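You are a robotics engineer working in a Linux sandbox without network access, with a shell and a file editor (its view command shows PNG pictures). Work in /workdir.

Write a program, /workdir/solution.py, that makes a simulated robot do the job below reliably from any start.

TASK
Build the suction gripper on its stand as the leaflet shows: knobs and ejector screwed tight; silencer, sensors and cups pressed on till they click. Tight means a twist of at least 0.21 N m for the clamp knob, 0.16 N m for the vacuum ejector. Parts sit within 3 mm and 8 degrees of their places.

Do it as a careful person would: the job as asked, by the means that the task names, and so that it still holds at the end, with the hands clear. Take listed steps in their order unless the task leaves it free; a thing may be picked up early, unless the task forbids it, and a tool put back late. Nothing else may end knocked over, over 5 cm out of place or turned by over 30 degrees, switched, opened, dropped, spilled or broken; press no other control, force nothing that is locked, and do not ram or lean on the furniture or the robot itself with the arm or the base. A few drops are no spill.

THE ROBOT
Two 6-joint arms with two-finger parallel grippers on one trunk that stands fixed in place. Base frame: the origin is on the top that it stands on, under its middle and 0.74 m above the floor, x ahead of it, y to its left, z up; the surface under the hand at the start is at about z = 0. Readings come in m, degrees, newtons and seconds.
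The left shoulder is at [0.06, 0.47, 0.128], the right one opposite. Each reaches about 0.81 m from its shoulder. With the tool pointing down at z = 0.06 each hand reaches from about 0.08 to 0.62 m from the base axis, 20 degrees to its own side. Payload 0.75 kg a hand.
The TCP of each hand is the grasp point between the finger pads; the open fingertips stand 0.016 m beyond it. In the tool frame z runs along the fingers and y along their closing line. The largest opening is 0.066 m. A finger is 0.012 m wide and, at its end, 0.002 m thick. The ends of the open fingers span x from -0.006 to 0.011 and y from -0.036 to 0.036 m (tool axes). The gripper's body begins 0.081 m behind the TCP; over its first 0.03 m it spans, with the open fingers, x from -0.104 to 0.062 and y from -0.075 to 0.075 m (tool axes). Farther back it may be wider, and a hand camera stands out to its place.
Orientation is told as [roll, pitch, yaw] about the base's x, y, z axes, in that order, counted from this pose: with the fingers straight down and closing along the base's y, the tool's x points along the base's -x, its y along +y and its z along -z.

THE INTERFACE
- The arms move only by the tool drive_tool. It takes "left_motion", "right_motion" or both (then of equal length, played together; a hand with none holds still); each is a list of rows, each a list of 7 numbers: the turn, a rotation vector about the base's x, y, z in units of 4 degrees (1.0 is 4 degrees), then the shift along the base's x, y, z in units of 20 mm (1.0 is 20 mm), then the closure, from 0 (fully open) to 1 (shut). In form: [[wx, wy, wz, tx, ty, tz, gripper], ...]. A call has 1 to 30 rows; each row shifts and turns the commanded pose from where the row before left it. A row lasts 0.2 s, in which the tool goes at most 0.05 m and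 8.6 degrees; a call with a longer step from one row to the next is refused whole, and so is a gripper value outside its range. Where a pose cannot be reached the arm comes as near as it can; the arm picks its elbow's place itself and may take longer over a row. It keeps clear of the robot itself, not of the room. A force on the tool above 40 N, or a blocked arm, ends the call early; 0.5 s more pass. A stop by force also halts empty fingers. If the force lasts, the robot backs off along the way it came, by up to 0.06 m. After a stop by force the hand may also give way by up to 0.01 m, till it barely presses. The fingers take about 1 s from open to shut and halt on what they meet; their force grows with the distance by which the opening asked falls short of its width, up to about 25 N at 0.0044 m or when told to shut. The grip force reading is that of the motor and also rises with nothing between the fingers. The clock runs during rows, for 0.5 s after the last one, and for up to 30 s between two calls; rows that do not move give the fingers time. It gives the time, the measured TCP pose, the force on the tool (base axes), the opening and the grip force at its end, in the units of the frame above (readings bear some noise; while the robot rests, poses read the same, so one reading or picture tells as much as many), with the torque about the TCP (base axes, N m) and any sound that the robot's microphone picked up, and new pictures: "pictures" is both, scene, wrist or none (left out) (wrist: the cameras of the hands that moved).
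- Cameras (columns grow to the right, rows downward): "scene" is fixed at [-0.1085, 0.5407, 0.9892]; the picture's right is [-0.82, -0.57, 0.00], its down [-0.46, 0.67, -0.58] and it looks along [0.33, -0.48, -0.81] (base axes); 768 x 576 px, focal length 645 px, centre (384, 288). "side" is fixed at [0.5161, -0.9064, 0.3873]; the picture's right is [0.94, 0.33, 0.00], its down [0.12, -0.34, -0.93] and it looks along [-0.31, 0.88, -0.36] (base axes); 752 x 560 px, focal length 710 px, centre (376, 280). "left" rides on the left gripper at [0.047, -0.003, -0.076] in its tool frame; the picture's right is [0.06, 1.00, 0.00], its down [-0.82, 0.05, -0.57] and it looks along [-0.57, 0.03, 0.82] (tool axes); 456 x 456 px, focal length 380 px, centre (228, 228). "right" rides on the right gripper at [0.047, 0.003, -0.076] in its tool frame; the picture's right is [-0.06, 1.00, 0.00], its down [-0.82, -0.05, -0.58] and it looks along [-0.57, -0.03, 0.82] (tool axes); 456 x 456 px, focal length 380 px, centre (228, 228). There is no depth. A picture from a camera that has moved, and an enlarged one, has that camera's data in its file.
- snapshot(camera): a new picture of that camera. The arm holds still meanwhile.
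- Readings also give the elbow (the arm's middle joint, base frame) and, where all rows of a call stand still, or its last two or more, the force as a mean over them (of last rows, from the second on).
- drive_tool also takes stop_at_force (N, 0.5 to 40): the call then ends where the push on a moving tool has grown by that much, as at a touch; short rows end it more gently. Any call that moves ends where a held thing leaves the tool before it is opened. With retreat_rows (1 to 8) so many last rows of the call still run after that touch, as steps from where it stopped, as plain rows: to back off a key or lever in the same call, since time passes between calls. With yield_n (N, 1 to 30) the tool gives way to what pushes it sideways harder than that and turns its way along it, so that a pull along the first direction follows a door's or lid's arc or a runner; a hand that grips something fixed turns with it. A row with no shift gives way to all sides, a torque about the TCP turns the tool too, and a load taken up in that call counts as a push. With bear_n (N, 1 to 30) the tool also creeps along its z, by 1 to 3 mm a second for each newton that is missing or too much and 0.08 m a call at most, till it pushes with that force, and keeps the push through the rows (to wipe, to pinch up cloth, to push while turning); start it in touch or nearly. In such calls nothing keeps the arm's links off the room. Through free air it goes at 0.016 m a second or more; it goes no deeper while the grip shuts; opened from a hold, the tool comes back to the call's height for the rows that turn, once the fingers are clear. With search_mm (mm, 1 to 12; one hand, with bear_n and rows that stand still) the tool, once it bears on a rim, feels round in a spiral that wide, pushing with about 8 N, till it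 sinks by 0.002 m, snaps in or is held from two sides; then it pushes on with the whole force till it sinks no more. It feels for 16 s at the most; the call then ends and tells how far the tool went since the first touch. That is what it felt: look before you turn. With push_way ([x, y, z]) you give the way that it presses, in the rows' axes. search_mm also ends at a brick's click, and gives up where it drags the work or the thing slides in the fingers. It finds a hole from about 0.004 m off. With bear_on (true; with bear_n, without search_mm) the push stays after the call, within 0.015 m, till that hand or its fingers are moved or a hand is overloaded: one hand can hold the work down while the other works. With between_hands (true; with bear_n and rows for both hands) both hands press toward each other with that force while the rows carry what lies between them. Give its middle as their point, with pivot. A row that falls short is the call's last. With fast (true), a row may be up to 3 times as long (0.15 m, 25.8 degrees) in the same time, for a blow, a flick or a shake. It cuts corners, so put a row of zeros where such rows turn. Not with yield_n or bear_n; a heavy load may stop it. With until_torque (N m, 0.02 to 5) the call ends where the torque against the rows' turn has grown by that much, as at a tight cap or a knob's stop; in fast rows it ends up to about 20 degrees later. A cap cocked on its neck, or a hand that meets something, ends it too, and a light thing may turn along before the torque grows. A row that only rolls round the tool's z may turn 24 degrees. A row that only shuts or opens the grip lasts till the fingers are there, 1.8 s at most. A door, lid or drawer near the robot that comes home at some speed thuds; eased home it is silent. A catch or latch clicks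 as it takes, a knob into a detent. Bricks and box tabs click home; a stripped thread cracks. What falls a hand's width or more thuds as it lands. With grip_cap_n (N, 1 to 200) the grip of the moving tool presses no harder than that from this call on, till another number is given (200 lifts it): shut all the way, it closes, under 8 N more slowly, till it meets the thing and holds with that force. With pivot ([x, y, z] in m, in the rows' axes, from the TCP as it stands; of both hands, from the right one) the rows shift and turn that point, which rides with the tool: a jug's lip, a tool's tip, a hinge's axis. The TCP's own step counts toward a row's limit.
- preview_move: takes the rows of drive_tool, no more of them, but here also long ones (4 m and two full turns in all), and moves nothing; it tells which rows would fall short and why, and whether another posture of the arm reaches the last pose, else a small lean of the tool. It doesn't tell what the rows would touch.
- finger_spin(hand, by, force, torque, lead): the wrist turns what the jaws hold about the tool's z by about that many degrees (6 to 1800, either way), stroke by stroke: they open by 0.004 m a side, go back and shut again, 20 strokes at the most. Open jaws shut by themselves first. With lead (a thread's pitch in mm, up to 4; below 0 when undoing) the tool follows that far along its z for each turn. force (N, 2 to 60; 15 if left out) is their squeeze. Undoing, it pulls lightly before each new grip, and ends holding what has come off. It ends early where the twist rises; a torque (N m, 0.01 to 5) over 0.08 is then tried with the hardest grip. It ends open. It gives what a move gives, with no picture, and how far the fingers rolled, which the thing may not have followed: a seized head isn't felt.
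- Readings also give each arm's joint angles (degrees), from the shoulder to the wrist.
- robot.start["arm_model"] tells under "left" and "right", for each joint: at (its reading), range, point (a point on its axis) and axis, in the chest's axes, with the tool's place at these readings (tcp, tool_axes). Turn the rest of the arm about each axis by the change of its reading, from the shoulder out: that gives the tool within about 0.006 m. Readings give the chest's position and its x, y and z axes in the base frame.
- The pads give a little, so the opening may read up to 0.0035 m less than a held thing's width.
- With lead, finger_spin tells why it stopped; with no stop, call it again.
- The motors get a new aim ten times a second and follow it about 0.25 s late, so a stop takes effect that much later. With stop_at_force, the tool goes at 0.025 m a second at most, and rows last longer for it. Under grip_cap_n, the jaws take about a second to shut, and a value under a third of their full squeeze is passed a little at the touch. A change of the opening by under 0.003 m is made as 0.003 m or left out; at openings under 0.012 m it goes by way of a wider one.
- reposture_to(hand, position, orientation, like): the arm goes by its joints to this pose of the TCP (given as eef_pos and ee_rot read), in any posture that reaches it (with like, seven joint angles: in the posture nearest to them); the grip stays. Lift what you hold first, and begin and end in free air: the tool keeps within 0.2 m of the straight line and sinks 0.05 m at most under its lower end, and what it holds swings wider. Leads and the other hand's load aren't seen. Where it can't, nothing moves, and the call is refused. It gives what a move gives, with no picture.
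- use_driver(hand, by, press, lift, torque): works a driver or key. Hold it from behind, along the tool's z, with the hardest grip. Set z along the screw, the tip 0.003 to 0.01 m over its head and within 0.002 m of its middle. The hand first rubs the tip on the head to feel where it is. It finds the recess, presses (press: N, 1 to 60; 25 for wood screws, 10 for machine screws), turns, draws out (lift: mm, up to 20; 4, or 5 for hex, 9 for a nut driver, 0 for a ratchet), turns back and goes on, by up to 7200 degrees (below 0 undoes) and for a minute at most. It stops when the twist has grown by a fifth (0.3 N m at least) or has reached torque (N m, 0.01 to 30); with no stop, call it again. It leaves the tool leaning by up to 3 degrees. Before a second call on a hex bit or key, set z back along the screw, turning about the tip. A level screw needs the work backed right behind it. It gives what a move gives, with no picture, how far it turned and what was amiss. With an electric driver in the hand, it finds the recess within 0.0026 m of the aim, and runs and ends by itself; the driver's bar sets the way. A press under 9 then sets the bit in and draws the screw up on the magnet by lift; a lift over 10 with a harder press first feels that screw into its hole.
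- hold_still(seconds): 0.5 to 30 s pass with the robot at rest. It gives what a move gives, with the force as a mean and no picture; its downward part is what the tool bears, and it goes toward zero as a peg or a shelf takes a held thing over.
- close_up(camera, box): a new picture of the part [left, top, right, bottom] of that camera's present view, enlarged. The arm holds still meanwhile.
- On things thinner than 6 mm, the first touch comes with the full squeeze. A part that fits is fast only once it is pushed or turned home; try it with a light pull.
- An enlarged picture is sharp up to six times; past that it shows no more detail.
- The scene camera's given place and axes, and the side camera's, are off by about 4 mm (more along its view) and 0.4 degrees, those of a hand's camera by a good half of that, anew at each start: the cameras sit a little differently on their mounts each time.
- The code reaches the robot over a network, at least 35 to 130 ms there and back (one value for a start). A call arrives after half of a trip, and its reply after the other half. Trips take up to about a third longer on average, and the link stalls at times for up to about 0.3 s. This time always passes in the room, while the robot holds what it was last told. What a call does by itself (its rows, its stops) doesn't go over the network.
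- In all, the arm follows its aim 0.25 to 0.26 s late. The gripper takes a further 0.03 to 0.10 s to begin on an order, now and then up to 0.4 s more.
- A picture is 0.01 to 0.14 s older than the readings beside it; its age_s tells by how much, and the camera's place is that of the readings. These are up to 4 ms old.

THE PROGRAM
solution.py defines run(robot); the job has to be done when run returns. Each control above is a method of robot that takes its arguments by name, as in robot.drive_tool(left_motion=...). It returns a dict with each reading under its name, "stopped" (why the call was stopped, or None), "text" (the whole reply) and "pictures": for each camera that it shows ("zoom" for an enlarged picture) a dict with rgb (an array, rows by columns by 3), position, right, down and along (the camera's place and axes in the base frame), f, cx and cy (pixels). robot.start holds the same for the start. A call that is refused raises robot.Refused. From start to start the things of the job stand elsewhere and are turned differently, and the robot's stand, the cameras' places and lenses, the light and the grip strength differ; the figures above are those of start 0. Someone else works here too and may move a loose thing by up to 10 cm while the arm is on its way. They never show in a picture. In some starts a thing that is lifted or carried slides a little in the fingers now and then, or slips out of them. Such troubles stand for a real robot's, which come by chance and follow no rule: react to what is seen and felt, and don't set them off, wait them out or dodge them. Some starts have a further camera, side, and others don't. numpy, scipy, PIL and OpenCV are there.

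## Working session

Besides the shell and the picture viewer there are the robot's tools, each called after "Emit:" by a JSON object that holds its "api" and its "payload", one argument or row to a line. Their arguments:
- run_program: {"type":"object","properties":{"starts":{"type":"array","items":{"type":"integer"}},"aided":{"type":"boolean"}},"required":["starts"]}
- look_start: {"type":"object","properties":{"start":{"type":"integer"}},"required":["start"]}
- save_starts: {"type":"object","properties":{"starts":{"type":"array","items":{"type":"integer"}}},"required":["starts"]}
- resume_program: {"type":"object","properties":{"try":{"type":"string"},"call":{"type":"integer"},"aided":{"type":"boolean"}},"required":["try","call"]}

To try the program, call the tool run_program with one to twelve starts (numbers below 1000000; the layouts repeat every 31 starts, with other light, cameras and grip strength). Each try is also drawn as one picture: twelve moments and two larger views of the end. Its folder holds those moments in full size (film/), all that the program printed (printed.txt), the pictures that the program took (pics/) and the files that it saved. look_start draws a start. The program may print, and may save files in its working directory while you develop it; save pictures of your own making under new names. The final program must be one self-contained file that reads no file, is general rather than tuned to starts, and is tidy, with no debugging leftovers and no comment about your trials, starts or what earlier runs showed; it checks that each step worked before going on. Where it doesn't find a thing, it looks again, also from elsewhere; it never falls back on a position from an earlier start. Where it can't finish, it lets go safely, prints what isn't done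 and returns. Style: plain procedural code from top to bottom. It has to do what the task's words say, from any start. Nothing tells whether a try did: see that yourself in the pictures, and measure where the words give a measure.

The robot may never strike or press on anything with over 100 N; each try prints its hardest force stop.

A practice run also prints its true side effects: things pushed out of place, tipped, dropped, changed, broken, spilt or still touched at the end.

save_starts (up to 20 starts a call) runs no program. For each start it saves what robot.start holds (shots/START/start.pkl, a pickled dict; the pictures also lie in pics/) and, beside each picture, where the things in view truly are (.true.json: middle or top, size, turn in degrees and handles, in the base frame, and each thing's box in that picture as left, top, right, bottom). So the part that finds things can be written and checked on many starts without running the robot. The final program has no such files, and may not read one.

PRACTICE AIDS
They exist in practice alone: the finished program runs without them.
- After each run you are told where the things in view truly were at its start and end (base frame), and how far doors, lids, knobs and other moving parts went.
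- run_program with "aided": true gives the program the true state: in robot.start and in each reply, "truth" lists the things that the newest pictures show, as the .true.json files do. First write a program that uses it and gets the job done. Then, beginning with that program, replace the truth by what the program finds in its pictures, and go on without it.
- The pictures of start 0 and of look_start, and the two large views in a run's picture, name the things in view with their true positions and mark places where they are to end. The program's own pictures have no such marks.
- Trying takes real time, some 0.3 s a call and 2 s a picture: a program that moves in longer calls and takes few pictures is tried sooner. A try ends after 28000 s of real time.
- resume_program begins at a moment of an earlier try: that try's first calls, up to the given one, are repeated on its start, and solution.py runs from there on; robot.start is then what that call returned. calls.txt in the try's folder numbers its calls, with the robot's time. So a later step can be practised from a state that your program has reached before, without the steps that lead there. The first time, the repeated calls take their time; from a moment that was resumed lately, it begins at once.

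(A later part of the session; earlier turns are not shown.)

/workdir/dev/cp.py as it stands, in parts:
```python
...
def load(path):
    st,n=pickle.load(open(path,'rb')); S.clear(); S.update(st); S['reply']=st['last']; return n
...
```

```bash
cd /workdir && python3 dev/ends.py 035 && cat dev/ends.py
```

```text
(400, 640, 3)
import sys, glob, numpy as np, cv2
from PIL import Image, ImageDraw
runs = sorted(glob.glob('/workdir/runs/%s_start*' % sys.argv[1]))
tiles = []
for r in runs:
    f = sorted(glob.glob(r + '/film/*.png'))[-1]
    im = np.array(Image.open(f).convert('RGB'))
    hsv = cv2.cvtColor(im, cv2.COLOR_RGB2HSV)
    m = ((hsv[..., 0] < 6) | (hsv[..., 0] > 172)) & (hsv[..., 1] > 130) & (hsv[..., 2] > 60)
    n, lab, st, c = cv2.connectedComponentsWithStats(m.astype(np.uint8))
    H, W = m.shape
    best = max(range(1, n), key=lambda i: st[i, 4] - 0.2 * np.hypot(c[i][0] - W / 2, c[i][1] - H / 2))
    x, y = c[best]
    t = Image.fromarray(im).crop((int(x - 90), int(y - 90), int(x + 90), int(y + 90))).resize((400, 400), Image.LANCZOS)
    ImageDraw.Draw(t).text((4, 4), r.split('_')[-1], fill=(255, 255, 0))
    tiles.append(t)
out = Image.new('RGB', (1600, 400 * ((len(tiles) + 3) // 4)))
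for i, t in enumerate(tiles):
    out.paste(t, (400 * (i % 4), 400 * (i // 4)))
out.save('/workdir/tmp/ends.png')
print(im.shape)
```

View /workdir/tmp/ends.png

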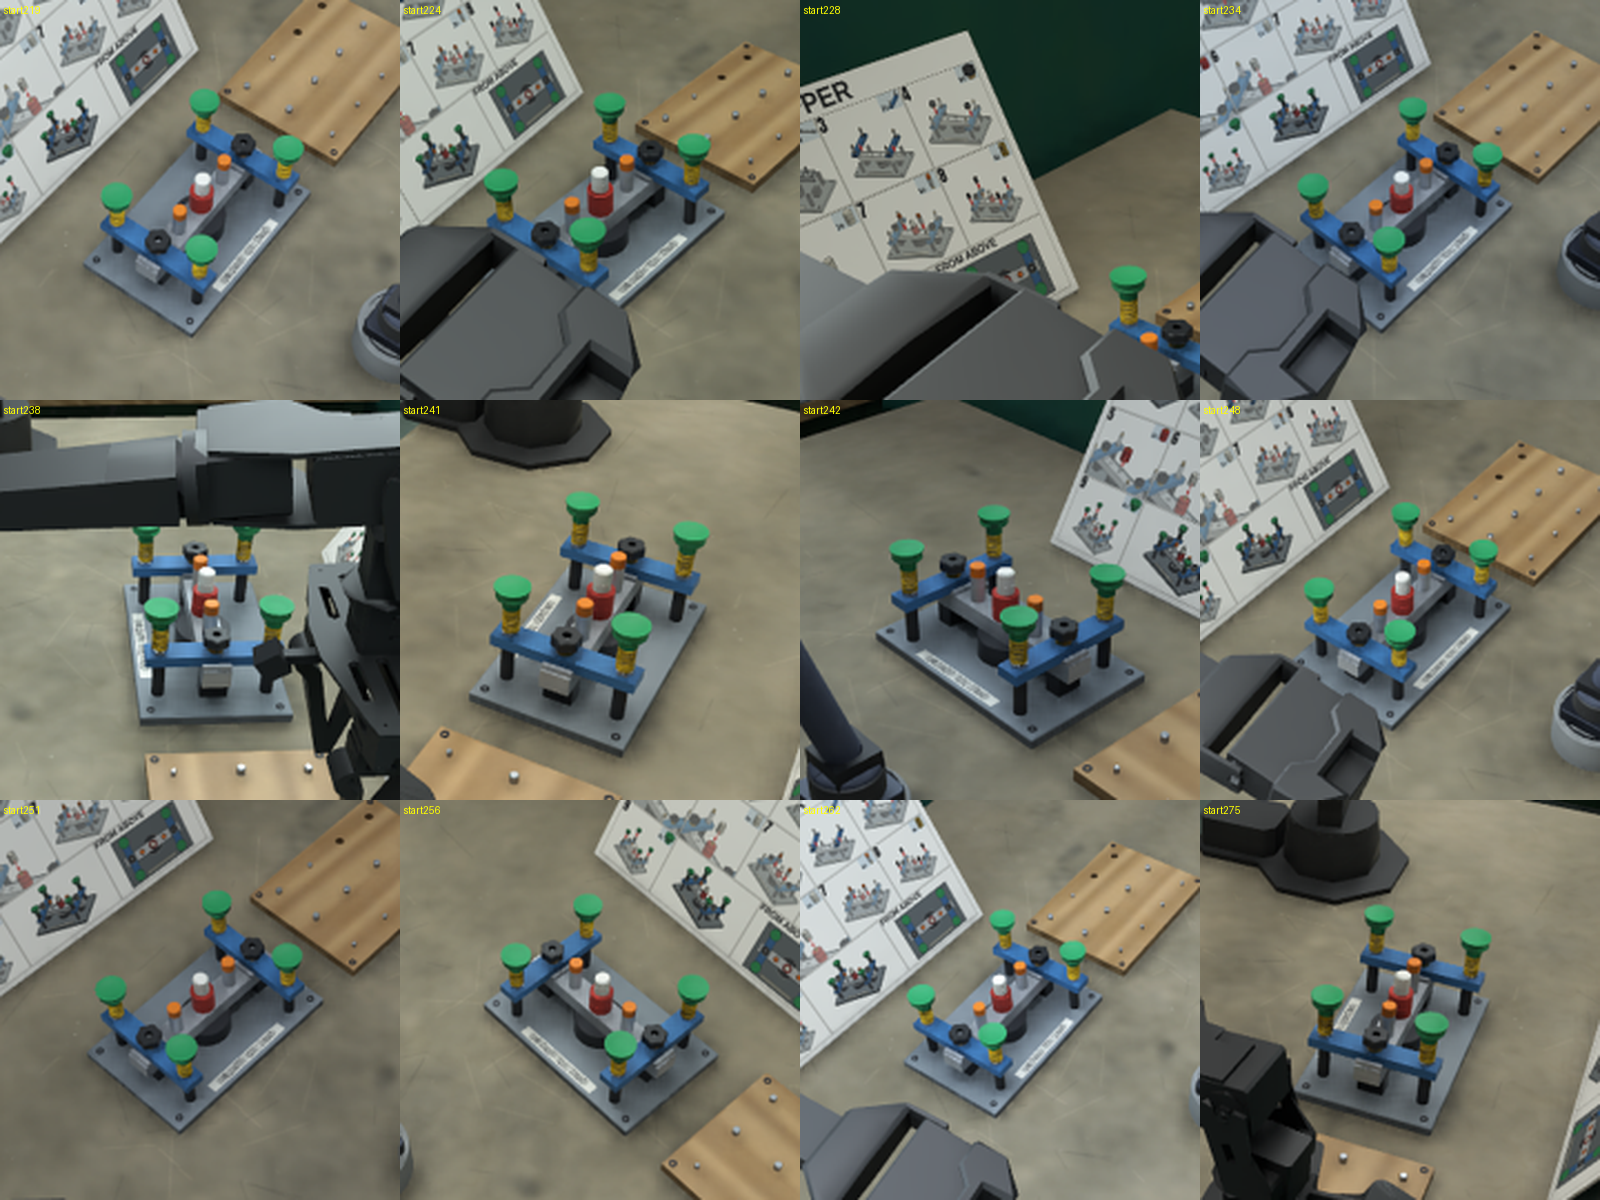

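```bash
cd /workdir && ls runs/035_start228 runs/035_start228/film; ls runs/035_start228/pics | tail -12; tail -8 runs/035_start228/calls.txt | cut -c1-300; for r in runs/035_*; do echo $r $(grep -ci click $r/calls.txt) $(grep -ci thud $r/calls.txt) $(grep -ci crack $r/calls.txt); done
```

```text
runs/035_start228:
calls.txt
film
film.png
pics
printed.txt
solution.py

runs/035_start228/film:
00_0s.png
01_47s.png
02_91s.png
03_153s.png
04_249s.png
05_386s.png
06_533s.png
07_739s.png
08_910s.png
09_1125s.png
10_1315s.png
11_1546s.png
983_right.json
983_right.png
984_zoom.json
984_zoom.png
989_right.json
989_right.png
990_zoom.json
990_zoom.png
993_right.json
993_right.png
994_zoom.json
994_zoom.png
1018 1532.1 s drive_tool
1019 1533.9 s drive_tool
1020 1535.6 s drive_tool
1021 1537.4 s drive_tool
1022 1538.3 s drive_tool
1023 1539.5 s drive_tool
1024 1539.6 s close_up
1025 1545.9 s drive_tool
runs/035_start219 0 0 0
runs/035_start224 0 0 0
runs/035_start228 0 0 0
runs/035_start234 0 0 0
runs/035_start238 0 0 0
runs/035_start241 0 0 0
runs/035_start242 0 0 0
runs/035_start248 0 0 0
runs/035_start251 0 0 0
runs/035_start256 0 0 0
runs/035_start262 0 0 0
runs/035_start275 0 0 0
```

View /workdir/runs/035_start228/film.png

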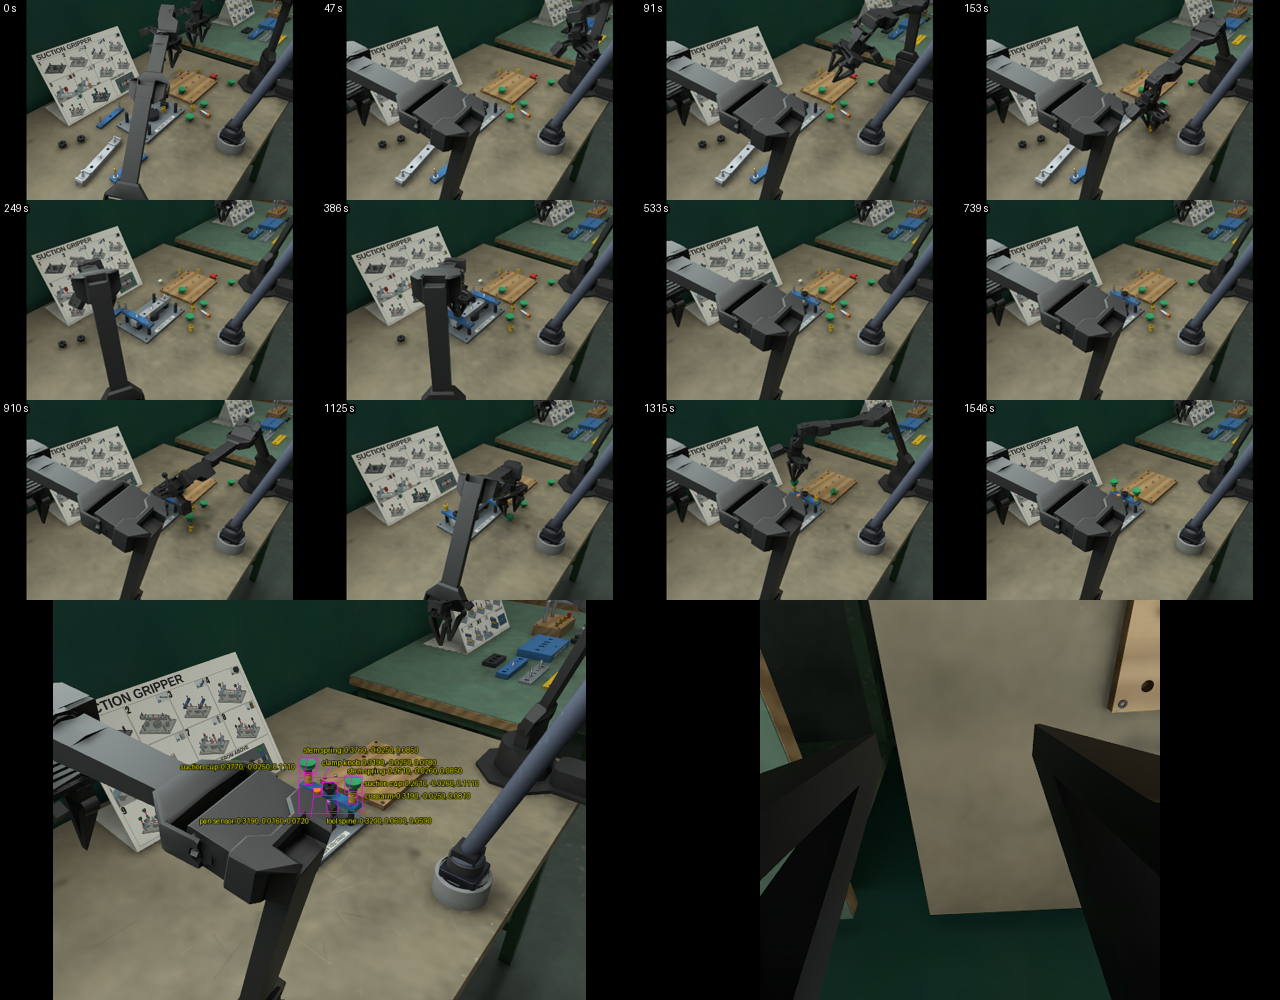

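```bash
cd /workdir && python3 - <<'E'
import glob,os
from PIL import Image, ImageDraw
fs=sorted(glob.glob('runs/035_start228/pics/*.png'),key=lambda f:int(os.path.basename(f).split('_')[0]))
fs=fs[-12:]
out=Image.new('RGB',(1600,1200))
for i,f in enumerate(fs):
    t=Image.open(f).convert('RGB'); t.thumbnail((400,400)); ImageDraw.Draw(t).text((4,4),os.path.basename(f),fill=(255,255,0)); out.paste(t,(400*(i%4),400*(i//4)))
out.save('tmp/a.png')
E
cmp solution.py runs/035_start228/solution.py && echo same; grep -n "def tighten" -A45 solution.py | head -110
```

```text
same
2328:def tighten(side, wanted):
2329-    """Turn the held part slowly till it takes a twist well over the wanted one. False if it is not that far yet."""
2330-    stopped = roll(side, 30 * DEG, 1.5 * DEG, until_torque=1.4 * wanted)[1]
2331-    if not stopped and twist(side) < wanted + 0.06:
2332-        return False
2333-    for _ in range(5):
2334-        if twist(side) < wanted + 0.15:
2335-            roll(side, 2.5 * DEG, 1.5 * DEG)
2336-    return True
2337-
2338-
2339-def screw(side, seat):
2340-    """Turn the held part down its thread, stroke by stroke; the last turn is a slow one. True once it is tight."""
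2341-    part = S["held"][side]
2342-    kind, height, snug = part["kind"], off_seat(part, seat)[1], False
2343-    for _ in range(13):
2344-        if not snug:
2345-            by, snug = roll(side, 162 * DEG - S["q"][side][5], until_torque=0.12)
2346-            snug = snug or twist(side) > 0.17
2347-            height = max(height - PITCH[kind] * by / (2 * np.pi), 0)
2348-        grip(side, KINDS[kind]["width"] + 0.014)
2349-        roll(side, -60 * DEG * ((S["q"][side][5] + 162 * DEG) // (60 * DEG)))
2350-        settle(side, over_seat(side, seat, height), 1.2 * MM, tries=3)
2351-        grip(side, 0)
2352-        if snug and tighten(side, TIGHT[kind]):
2353-            return True
2354-        snug = snug and twist(side) > 0.12
2355-    return False
2356-
2357-
2358-def put_on(side, step):
2359-    """Put the held part on its seat, screw it tight if it has a thread, and let go. Gives the view after that."""
2360-    part = S["held"][side]
2361-    snaps, seat = S["snaps"], seat_pose(step)
2362-    on_thread = part["seated"] and part["kind"] in SCREWED and over_rim(side, seat) < 0
2363-    seat = sight_seat(snap(side), side, step) if on_thread else slip_on(side, step)
2364-    part["fast"] = screw(side, seat) if part["kind"] in SCREWED else S["snaps"] > snaps
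2365-    return let_go(side, release_width(side))
2366-
2367-
2368-# ---------------------------------------------------------------- checking and pressing home
2369-
2370-def fit_crooked(views, kind, seat, others):
2371-    """Fit a part that hangs crooked on the rim of its seat. Gives its pose and how well the pictures agree."""
2372-    model, entry = KINDS[kind]["model"], KINDS[kind]["entry"]
2373-    pivot, raised_by = apply(seat, entry * EZ), 0.4 * entry * EZ
```

View /workdir/tmp/a.png

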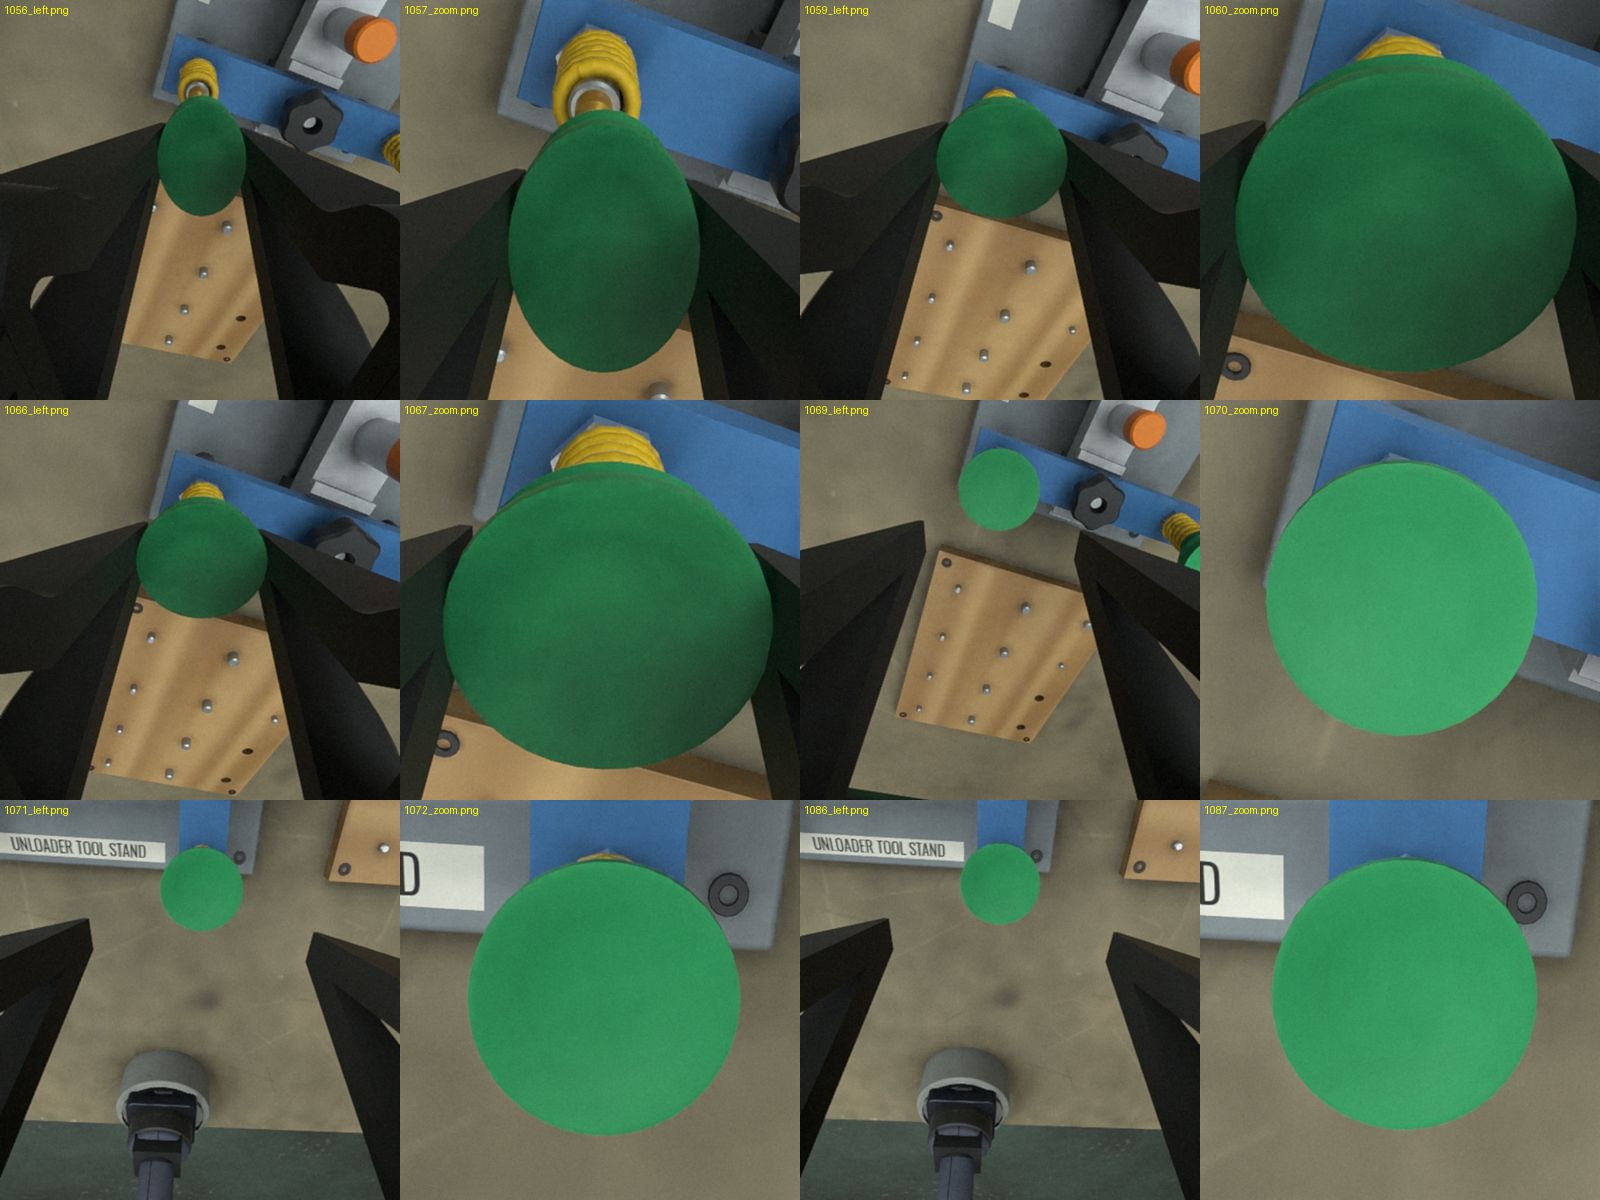

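```bash
cd /workdir && python3 - <<'E'
import glob,os,json,numpy as np
from PIL import Image, ImageDraw
fs=sorted(glob.glob('runs/035_start228/pics/*.png'),key=lambda f:int(os.path.basename(f).split('_')[0]))
print(open(fs[-2].replace('.png','.json')).read()[:600])
P=np.array([0.32,0.06,0.095]); keep=[]
for f in fs:
    if 'zoom' in f or 'scene' in f or 'side' in f: continue
    j=json.load(open(f.replace('.png','.json')))
    try:
        d=P-np.array(j['position']); z=d@np.array(j['along'])
        u=j['cx']+j['f']*(d@np.array(j['right']))/z; v=j['cy']+j['f']*(d@np.array(j['down']))/z
    except KeyError as e:
        print(j.keys()); break
    if z>0 and 50<u<400 and 50<v<400: keep.append(f)
keep=keep[-8:]
out=Image.new('RGB',(1600,800))
for i,f in enumerate(keep):
    t=Image.open(f).convert('RGB'); t.thumbnail((400,400)); ImageDraw.Draw(t).text((4,4),os.path.basename(f),fill=(255,255,0)); out.paste(t,(400*(i%4),400*(i//4)))
out.save('tmp/a.png')
E
```

```text
{"position": [0.301, -0.0266, 0.2698], "right": [0.0356, -0.999, 0.0267], "down": [-0.8202, -0.0139, 0.5719], "along": [-0.571, -0.0423, -0.8199], "f": 380.4, "cx": 228.0, "cy": 228.0, "age_s": 0.127}
```

View /workdir/tmp/a.png

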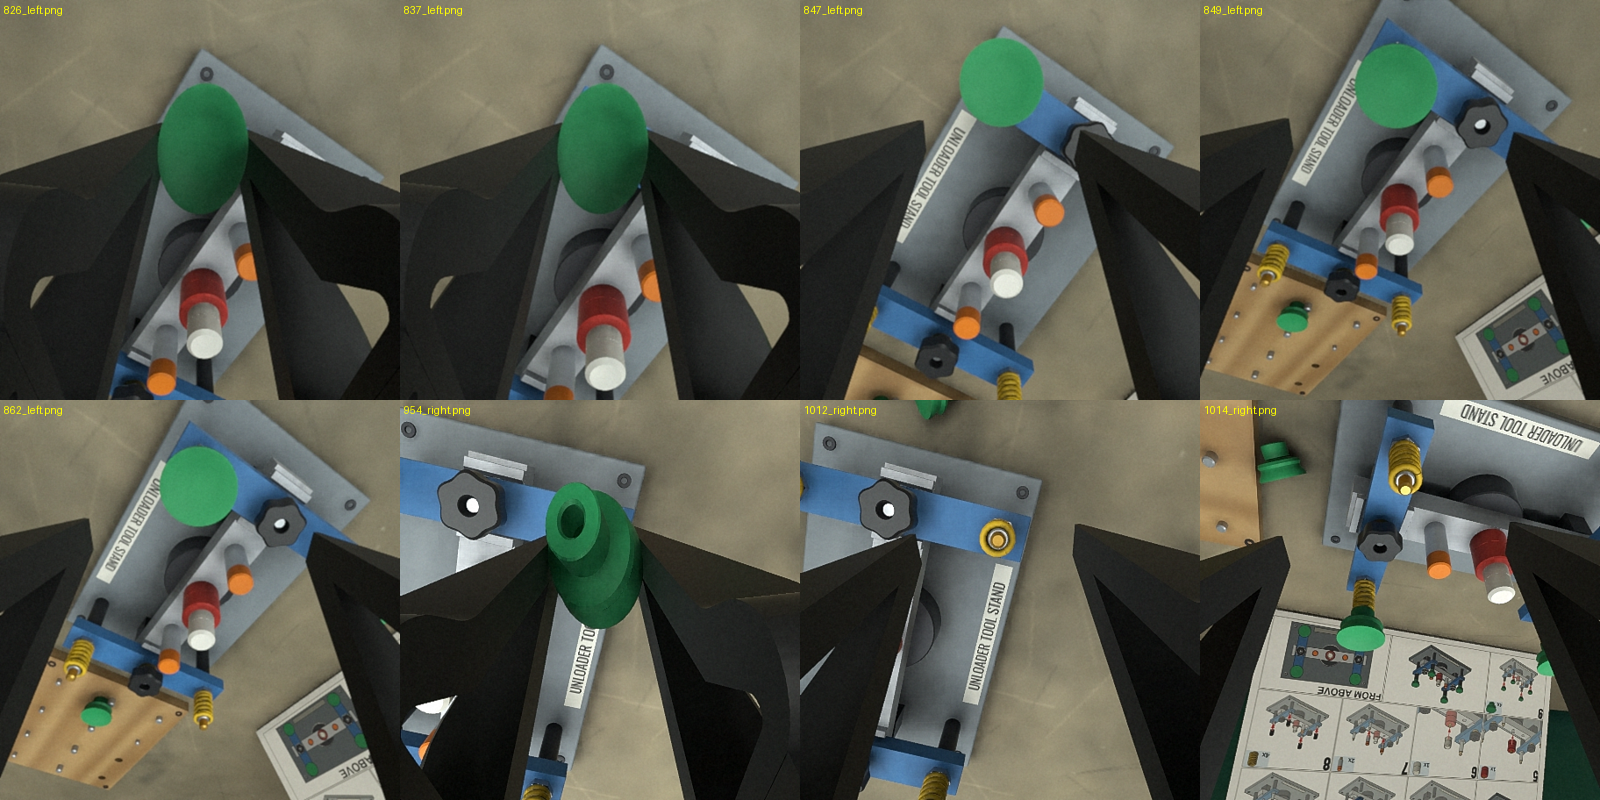

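```bash
cd /workdir && python3 - <<'E'
import glob,os
from PIL import Image, ImageDraw
fs=sorted(glob.glob('runs/035_start228/pics/*.png'),key=lambda f:int(os.path.basename(f).split('_')[0]))
fs=[f for f in fs if 915<=int(os.path.basename(f).split('_')[0])<=1014 and 'zoom' not in f]
print(len(fs))
n=6; s=300
out=Image.new('RGB',(n*s,s*((len(fs)+n-1)//n)))
for i,f in enumerate(fs):
    t=Image.open(f).convert('RGB'); t.thumbnail((s,s)); ImageDraw.Draw(t).text((4,4),os.path.basename(f),fill=(255,255,0)); out.paste(t,(s*(i%n),s*(i//n)))
out.save('tmp/a.png')
E
```

```text
23
```

View /workdir/tmp/a.png

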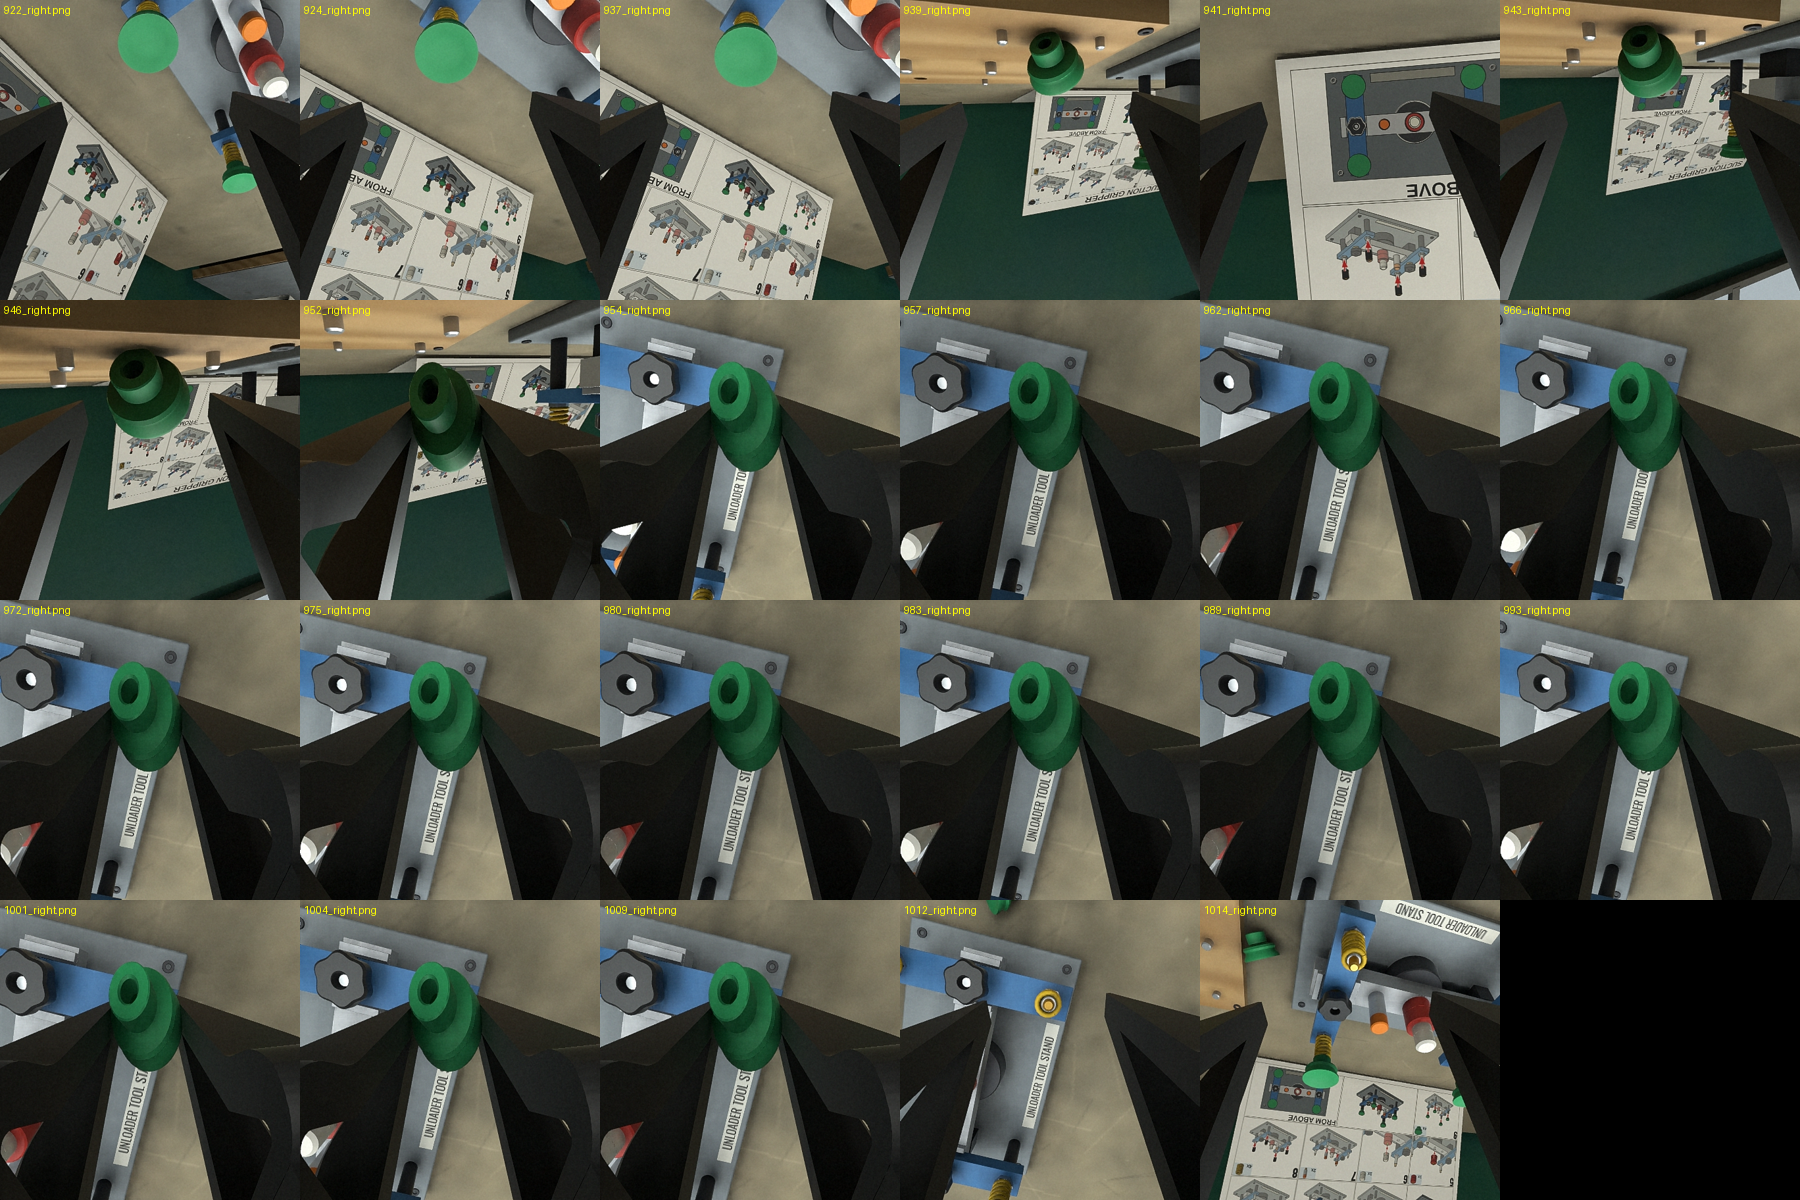

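```bash
cd /workdir && python3 - <<'E'
import glob,os
from PIL import Image, ImageDraw
fs=sorted(glob.glob('runs/035_start228/pics/*.png'),key=lambda f:int(os.path.basename(f).split('_')[0]))
fs=[f for f in fs if 862<=int(os.path.basename(f).split('_')[0])<=922 and 'zoom' not in f]
print(len(fs))
n=6; s=300
out=Image.new('RGB',(n*s,s*((len(fs)+n-1)//n)))
for i,f in enumerate(fs):
    t=Image.open(f).convert('RGB'); t.thumbnail((s,s)); ImageDraw.Draw(t).text((4,4),os.path.basename(f),fill=(255,255,0)); out.paste(t,(s*(i%n),s*(i//n)))
out.save('tmp/a.png')
E
sed -n 1,44p src/l_pick.py; sed -n 110,260p src/l_pick.py
```

```text
13

# ---------------------------------------------------------------- picking up and setting down

HOVER = 0.065
PADS = np.array([0.004, 0, 0.01])    # where the fingers grip, in the tool's frame


def around(part):
    return middle(part) + KINDS[part["kind"]]["model"]["radius"] * np.vstack([np.eye(3), -np.eye(3)])


def examine(view, part):
    """Find out from an enlarged picture how a loose part lies. Gives the part, or None if it is not there."""
    kind, K = part["kind"], KINDS[part["kind"]]
    before, was = part["T"], middle(part)
    detect(view)
    near = [p for p in loose(kind) if np.linalg.norm(middle(p) - was) < 0.03]
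    if not near:
        return None
    part = min(near, key=lambda p: np.linalg.norm(middle(p) - was))
    views = [view]
    if not K["spins"]:
        views = [zoom(view, around(part))]
        views.insert(0, halved(views[0]))
        survey_maps(views[0])
    views[0]["bench"] |= cover(views[0], [placed_shape(part)], grow=0.009) & (views[0]["free"] > 0)
    best = identify_anew(views[0], part, tries=6)
    if not best or best["merit"] < 0.4:
        lose(part)
        return None
    others = in_the_way(views, K["model"], best["T"], [part])
    lean = 1.0 if K["spins"] else 3.0
    as_before = identify(views[0], kind, [before], [part]) or best
    fits = [fit(views, K["model"], T, lying_belief(kind, T, 3, lean), others, (5, 4, 3, 2, 1.5, 1.5))
            for T in (best["T"], as_before["T"])]
    part.update(best, T=fits[int(fits[1][1] > fits[0][1] + 0.05 and as_before["merit"] > 0.3)][0])
    if kind == "silencer":
        orient(views[1], part)
    note('examine', kind, middle(part) * 1000, tilt_of(part["T"]) / DEG, 'merit', best["merit"], 'agree', fits[0][1], fits[1][1], 'moved', (middle(part) - was) * 1000)
    return part


def look_for_hole(part):
    """Look at the lying silencer's ends until it is plain which of them has the hole."""
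        S["failed"].append((side, grasp, 2.5))
        let_go(side, width)
        return False
    off = apply(inv(S["at"][side]) @ grasp, [0, 0, 0.01]) - [0, 0, 0.01]
    part.update(in_hand=shifted(in_hand, off * [1, 0, 1]), agreed=0.8)
    S["held"][side] = part
    update_hands()
    return True


def lift_off(side):
    """A path that lifts the held part. From beside an arm's foot, where it can catch, it is drawn away first."""
    part, here, space = S["held"][side], S["at"][side], room()
    skin = apply(part["T"], KINDS[part["kind"]]["skin"])
    away = min(((point - foot[:3, 3]) * [1, 1, 0] for foot in S["base"].values() for point in skin), key=np.linalg.norm)
    if np.linalg.norm(away) > 0.122:
        return way_up(side, 0.03)
    out = 0.126 * unit(away) - away
    ways = [rot_z(a) @ out / np.cos(a) + 0.003 * EZ for a in np.array([0, 25, -25, 50, -50]) * DEG]
    clear = shifted(here, max(ways, key=lambda way: distance(space, skin + way, far=0.003)))
    return line(side, here, clear, 0.008) + line(side, clear, shifted(clear, 0.027 * EZ), 0.012)


def hover(side, grasp):
    """The pose before a grasp from which the open hand looks at the part."""
    poses = [backed(grasp, far) for far in (HOVER, 0.05, 0.085, 0.105)]
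    return max(poses, key=lambda T: -1 if reach(side, T) is None else min(own_gap(side, reach(side, T)), 0.005))


def pick_up(plan):
    """Look at the plan's part from close by and take it. False if it has to be planned anew."""
    side, part = plan["side"], plan["part"]
    kind, model = part["kind"], KINDS[part["kind"]]["model"]
    before = levelled(kind, part["T"]) @ inv(plan["in_hand"])
    S["trying"] = side, before
    part = examine(view_from(side, hover(side, before)), part)
    pick = part and best_pick(room(), side, kind, part["T"], plan["hold"], near=before)
    if not pick:
        return False
    _, in_hand, width = pick
    part["T"] = levelled(kind, part["T"])
    grasp = part["T"] @ inv(in_hand)
    grip(side, width)
    near = backed(grasp, 0.045)
    closer = view_after(side, line(side, S["at"][side], near) + line(side, near, backed(grasp, 0.022), 0.012))
    survey_maps(closer)
    others = in_the_way([closer], model, part["T"], [part])
    T, agree = fit([closer], model, part["T"], lying_belief(kind, part["T"], 2), others)[:2]
    note('closer', agree, (T[:3, 3] - part["T"][:3, 3]) * 1000, showing(closer, kind, T, others))
    if agree < 0.3 or showing(closer, kind, T, others)[1] < 0.1:
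        straight(side, backed(grasp, 0.05))
        lose(part)
        return False
    part["T"] = shifted(part["T"], apply(T, model["middle"]) - middle(part))
    if not close_on(side, part, in_hand, width):
        lose(part)
        return False
    feel([view_after(side, lift_off(side))], side)
    return True


def release_width(side):
    """The opening that frees the held part and keeps the fingers clear of what stands round it."""
    part, space = S["held"][side], room()
    widths = np.minimum(max(span(part["kind"], part["in_hand"]), opening(side)) + np.array([12, 9, 6]) * MM, OPEN)
    return max(widths, key=lambda width: min(finger_gap(space, S["at"][side], width), 0.002))


def draw_back(side):
    """Draw the empty hand back along its axis, or upward where it has no room for that. Gives the view from there."""
    here = S["at"][side]
    near = backed(here, 0.025)
    for end in (backed(here, HOVER), backed(here, 0.05), shifted(near, 0.03 * EZ)):
        q = reach(side, end, 0)
        if q is not None and own_gap(side, q) > -0.004:
            try:
                return view_after(side, line(side, here, near, 0.01) + line(side, near, end))
            except RuntimeError:
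                break
    return view_after(side, way_up(side, 0.05))


def let_go(side, width):
    grip(side, width)
    S["held"][side] = None
    return draw_back(side)


def set_down(side, spot):
    """Lay the held part on the table, as at the pose spot or turned about its axis."""
    part = S["held"][side]
    kind = part["kind"]
    put = put_as_held(side, alike(kind, spot, part["in_hand"]))
    if not put:
        raise RuntimeError("the %s cannot be set down" % kind)
    _, T, width = put
    view = view_from(side, shifted(T @ inv(part["in_hand"]), 0.03 * EZ))
    feel([view], side)
    detect(view)
    goal = T @ inv(part["in_hand"])
    goal[2, 3] += max(0, lowest(kind, T) + MM - apply(goal, finger_points(width))[:, 2].min())
    if distance(solids([placed_shape(p) for p in others_than()]), apply(T, KINDS[kind]["skin"])) < 0.004:
        raise RuntimeError("something lies where the %s was to be set down" % kind)
    straight(side, shifted(goal, 0.006 * EZ), 0.01)
    straight(side, shifted(goal, 0.001 * EZ), 0.004)
    straight(side, shifted(goal, -0.0015 * EZ), 0.003)
    note('down', miss(side, goal) * 1000, S["reply"][side + "_force"])
    view = let_go(side, width)
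    part.update(T=T, grain=1.0, hole=-T[:3, 2])
    detect(view)
```

View /workdir/tmp/a.png

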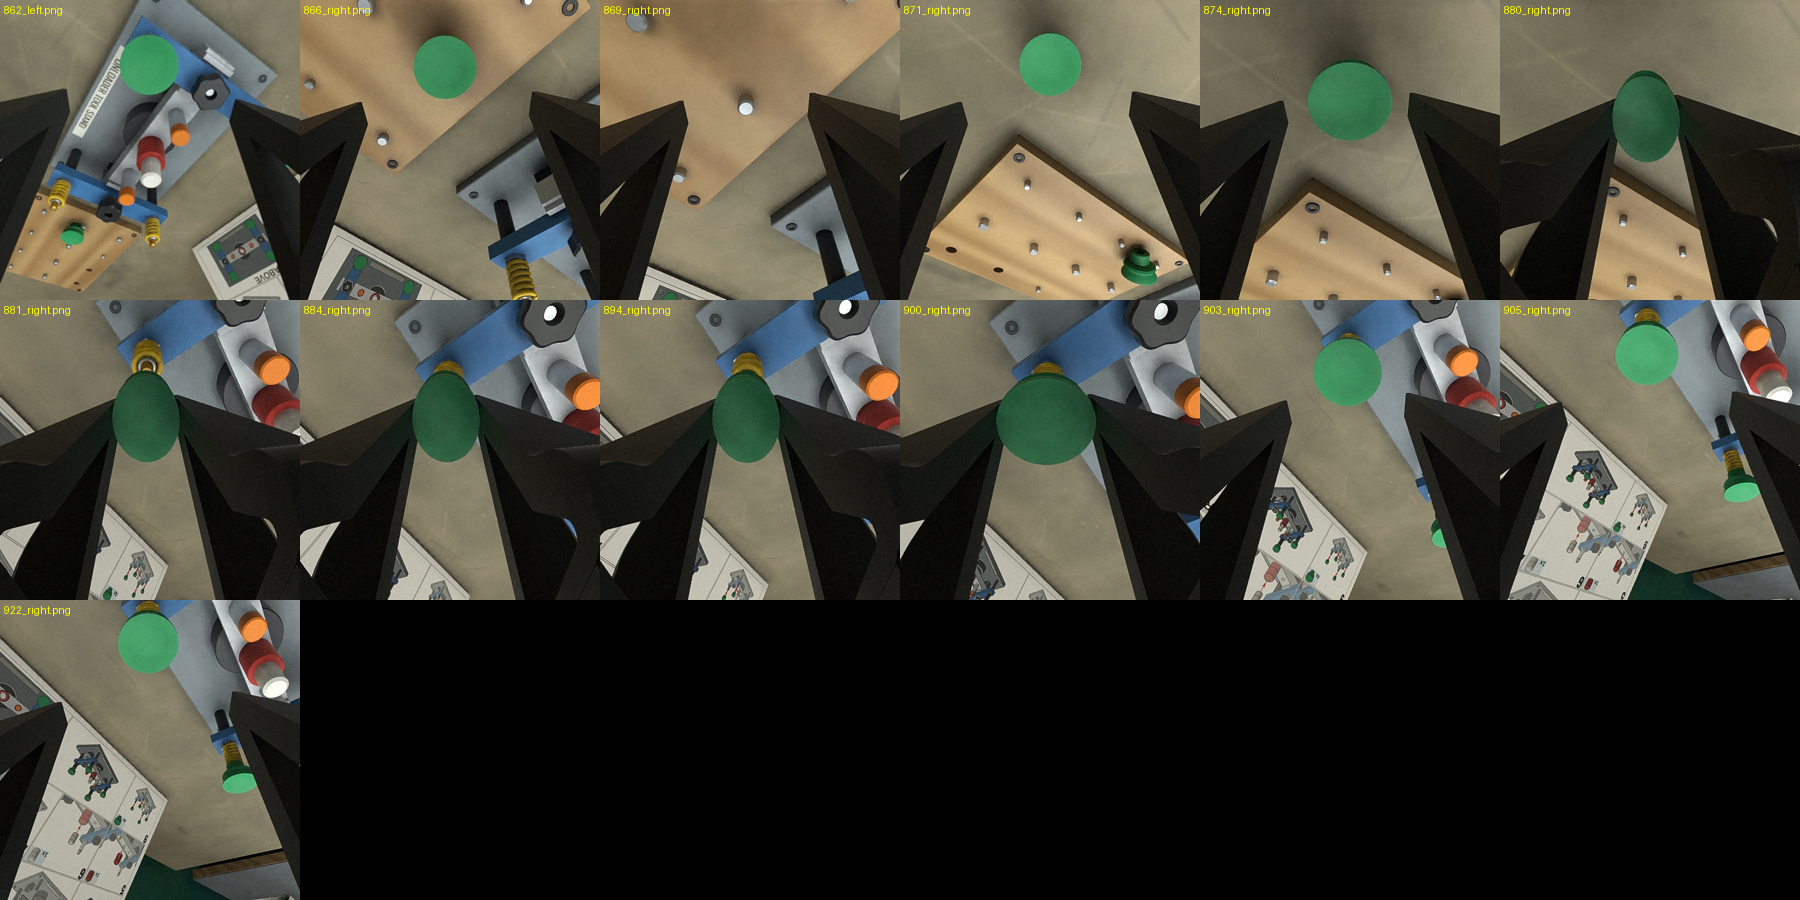

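```bash
cd /workdir && ls src && grep -n "def identify" -B2 -A48 src/*.py | cut -d- -f3- | cut -c1-140 | head -150; grep -n "def showing" -A28 src/*.py | cut -c1-160
```

```text
0_head.txt
a_kin.py
b_shape.py
c_fit.py
d_models.py
e_parts.py
f_room.py
g_move.py
h_look.py
i_find.py
j_survey.py
k_plan.py
l_pick.py
m_seat.py
n_main.py
z_run.py


src/i_find.py:169:def identify(view, kind, poses, but=(), tries=3):
    """The best fit from among some guesses."""
    model = KINDS[kind]["model"]
    others = in_the_way([view], model, poses[0], but)
    slid = []
    for guess in poses:
        radius = (0.011 if kind == "knob" else 0.006) * view["f"] / np.linalg.norm(guess[:3, 3] - view["T"][:3, 3])
        for score, T in slide(view, model, guess, radius):
            centre = apply(T, model["middle"])
            level = on_level(view, project(view, centre)[0], apply(guess, model["middle"])[2])[0]
            slid.append((score, round(tilt_of(T), 1), shifted(T, level - centre)))
    slid.sort(key=lambda s: -s[0])
    firsts = {tilt: k for k, (_, tilt, _) in reversed(list(enumerate(slid)))}
    chosen = [T for k, (score, _, T) in enumerate(slid)
              if k < tries or k in firsts.values() and score > 0.6 * slid[0][0]]
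    return max((judge(view, kind, T, others) for T in chosen), key=lambda p: p["evidence"], default=None)


src/i_find.py:187:def identify_anew(view, part, tries=3):
    """The best fit round a known part's place, whichever way it may lie."""
    kind = part["kind"]
    blob = view["paints"][KINDS[kind]["colour"]] & view["bench"] & cover(view, [placed_shape(part)], grow=0.009)
    return identify(view, kind, [part["T"]] + (guesses(view, kind, blob) if blob.sum() > 30 else []), [part], tries)


def orient(view, part):
    """Settle which end of the silencer has the hole: by the end that faces the camera, else as it was seen before."""
    T, model = part["T"], KINDS["silencer"]["model"]
    eye = apply(inv(T), view["T"][:3, 3])
    end = 0.024 * EZ * (eye[2] > 0)
    inner, outer = (apply(T, CIRCLE * radius + end) for radius in (0.002, 0.0062))
    plain = abs(unit(eye - end)[2]) > 0.58 and np.linalg.norm(eye) < 0.0009 * view["f"] and part["merit"] > SURE
    if plain and unhidden(view, outer, in_the_way([view], model, T, [part])).all():
        inner, outer = (view["tone"][(*project(view, P)[0].round().astype(int).T[::-1], 0)] for P in (inner, outer))
        dark = np.percentile(inner, 25) < 0.72 * np.median(outer)
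        part["hole"] = T[:3, 2] * (-1 if dark == (eye[2] < 0) else 1)
    along = part.get("hole", np.zeros(3)) @ T[:3, 2]
    if along > 0.7:
        part["T"] = T @ pose(0.024 * EZ, rot_y(np.pi))
    elif along > -0.7:
        part.pop("hole", None)


def loose(kind=None):
    return [p for p in others_than() if not p["seated"] and kind in (None, p["kind"])]


def forget(part):
    S["parts"] = [p for p in S["parts"] if p is not part]


def lose(part):
    """Forget a part that is not where it was thought to be, and mark the bench round there for a new look."""
    forget(part)
    far = np.linalg.norm((CELLS - middle(part))[:, :2], axis=1)
    S["unseen"] = np.maximum(S["unseen"], S["open_cells"] * 6 * np.exp(-(far / 0.11) ** 2))


def overlap(a, b):
    hulls = KINDS[b["kind"]]["bulk"]["hulls"]
    inside = (0.5 * (hulls + hulls.mean(1, keepdims=True))).reshape(-1, 3)
    return distance(solids([placed_shape(a)]), apply(b["T"], inside)) < -0.001


def review(view):
    """Improve the loose parts' poses by a closer view, and drop those that are no longer there."""
    for part in loose():
src/i_find.py:98:def showing(view, kind, T, others, colour=None):
src/i_find.py-99-    """What share of a part's coloured faces a view should show, and what share of that has their colour."""
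src/i_find.py-100-    colour = colour or KINDS[kind]["colour"]
src/i_find.py-101-    every = KINDS[kind]["spots"][colour]
src/i_find.py-102-    P = apply(T, every[~hidden(KINDS[kind]["bulk"], apply(inv(T), view["T"][:3, 3]), every)] * [0.78, 0.78, 1])
src/i_find.py-103-    px = project(view, P)[0]
src/i_find.py-104-    seen = unhidden(view, P, others)
src/i_find.py-105-    u, v = px[seen].round().astype(int).T
src/i_find.py-106-    seen[seen] = view["bench"][v, u]
src/i_find.py-107-    if not seen.any():
src/i_find.py-108-        return 0.0, 0.0
src/i_find.py-109-    u, v = px[seen].round().astype(int).T
src/i_find.py-110-    least = 0.3 * len(every) if kind == "sensor" or colour == "brass" else 16
src/i_find.py-111-    return seen.sum() / max(len(P), least), view["paints"][colour][v, u].mean()
src/i_find.py-112-
src/i_find.py-113-
src/i_find.py-114-def standing_out(view, kind, T):
src/i_find.py-115-    """What share of the pixels just round a part has another colour."""
src/i_find.py-116-    body = [(KINDS[kind]["bulk"], T)]
src/i_find.py-117-    rim = cover(view, body, grow=0.007) & ~cover(view, body, grow=0.003) & (view["free"] > 0)
src/i_find.py-118-    return 1 - view["paints"][KINDS[kind]["colour"]][rim].mean() if rim.any() else 0.0
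src/i_find.py-119-
src/i_find.py-120-
src/i_find.py-121-def lying_belief(kind, T, shift=5.0, lean=1.0):
src/i_find.py-122-    """How a part that lies on something may differ from a pose: it can shift and turn, but hardly rise."""
src/i_find.py-123-    return belief(apply(T, KINDS[kind]["model"]["middle"]), (shift, shift, 0.8 * lean), (lean, lean, 12))
src/i_find.py-124-
src/i_find.py-125-
src/i_find.py-126-def guesses(view, kind, blob):
```

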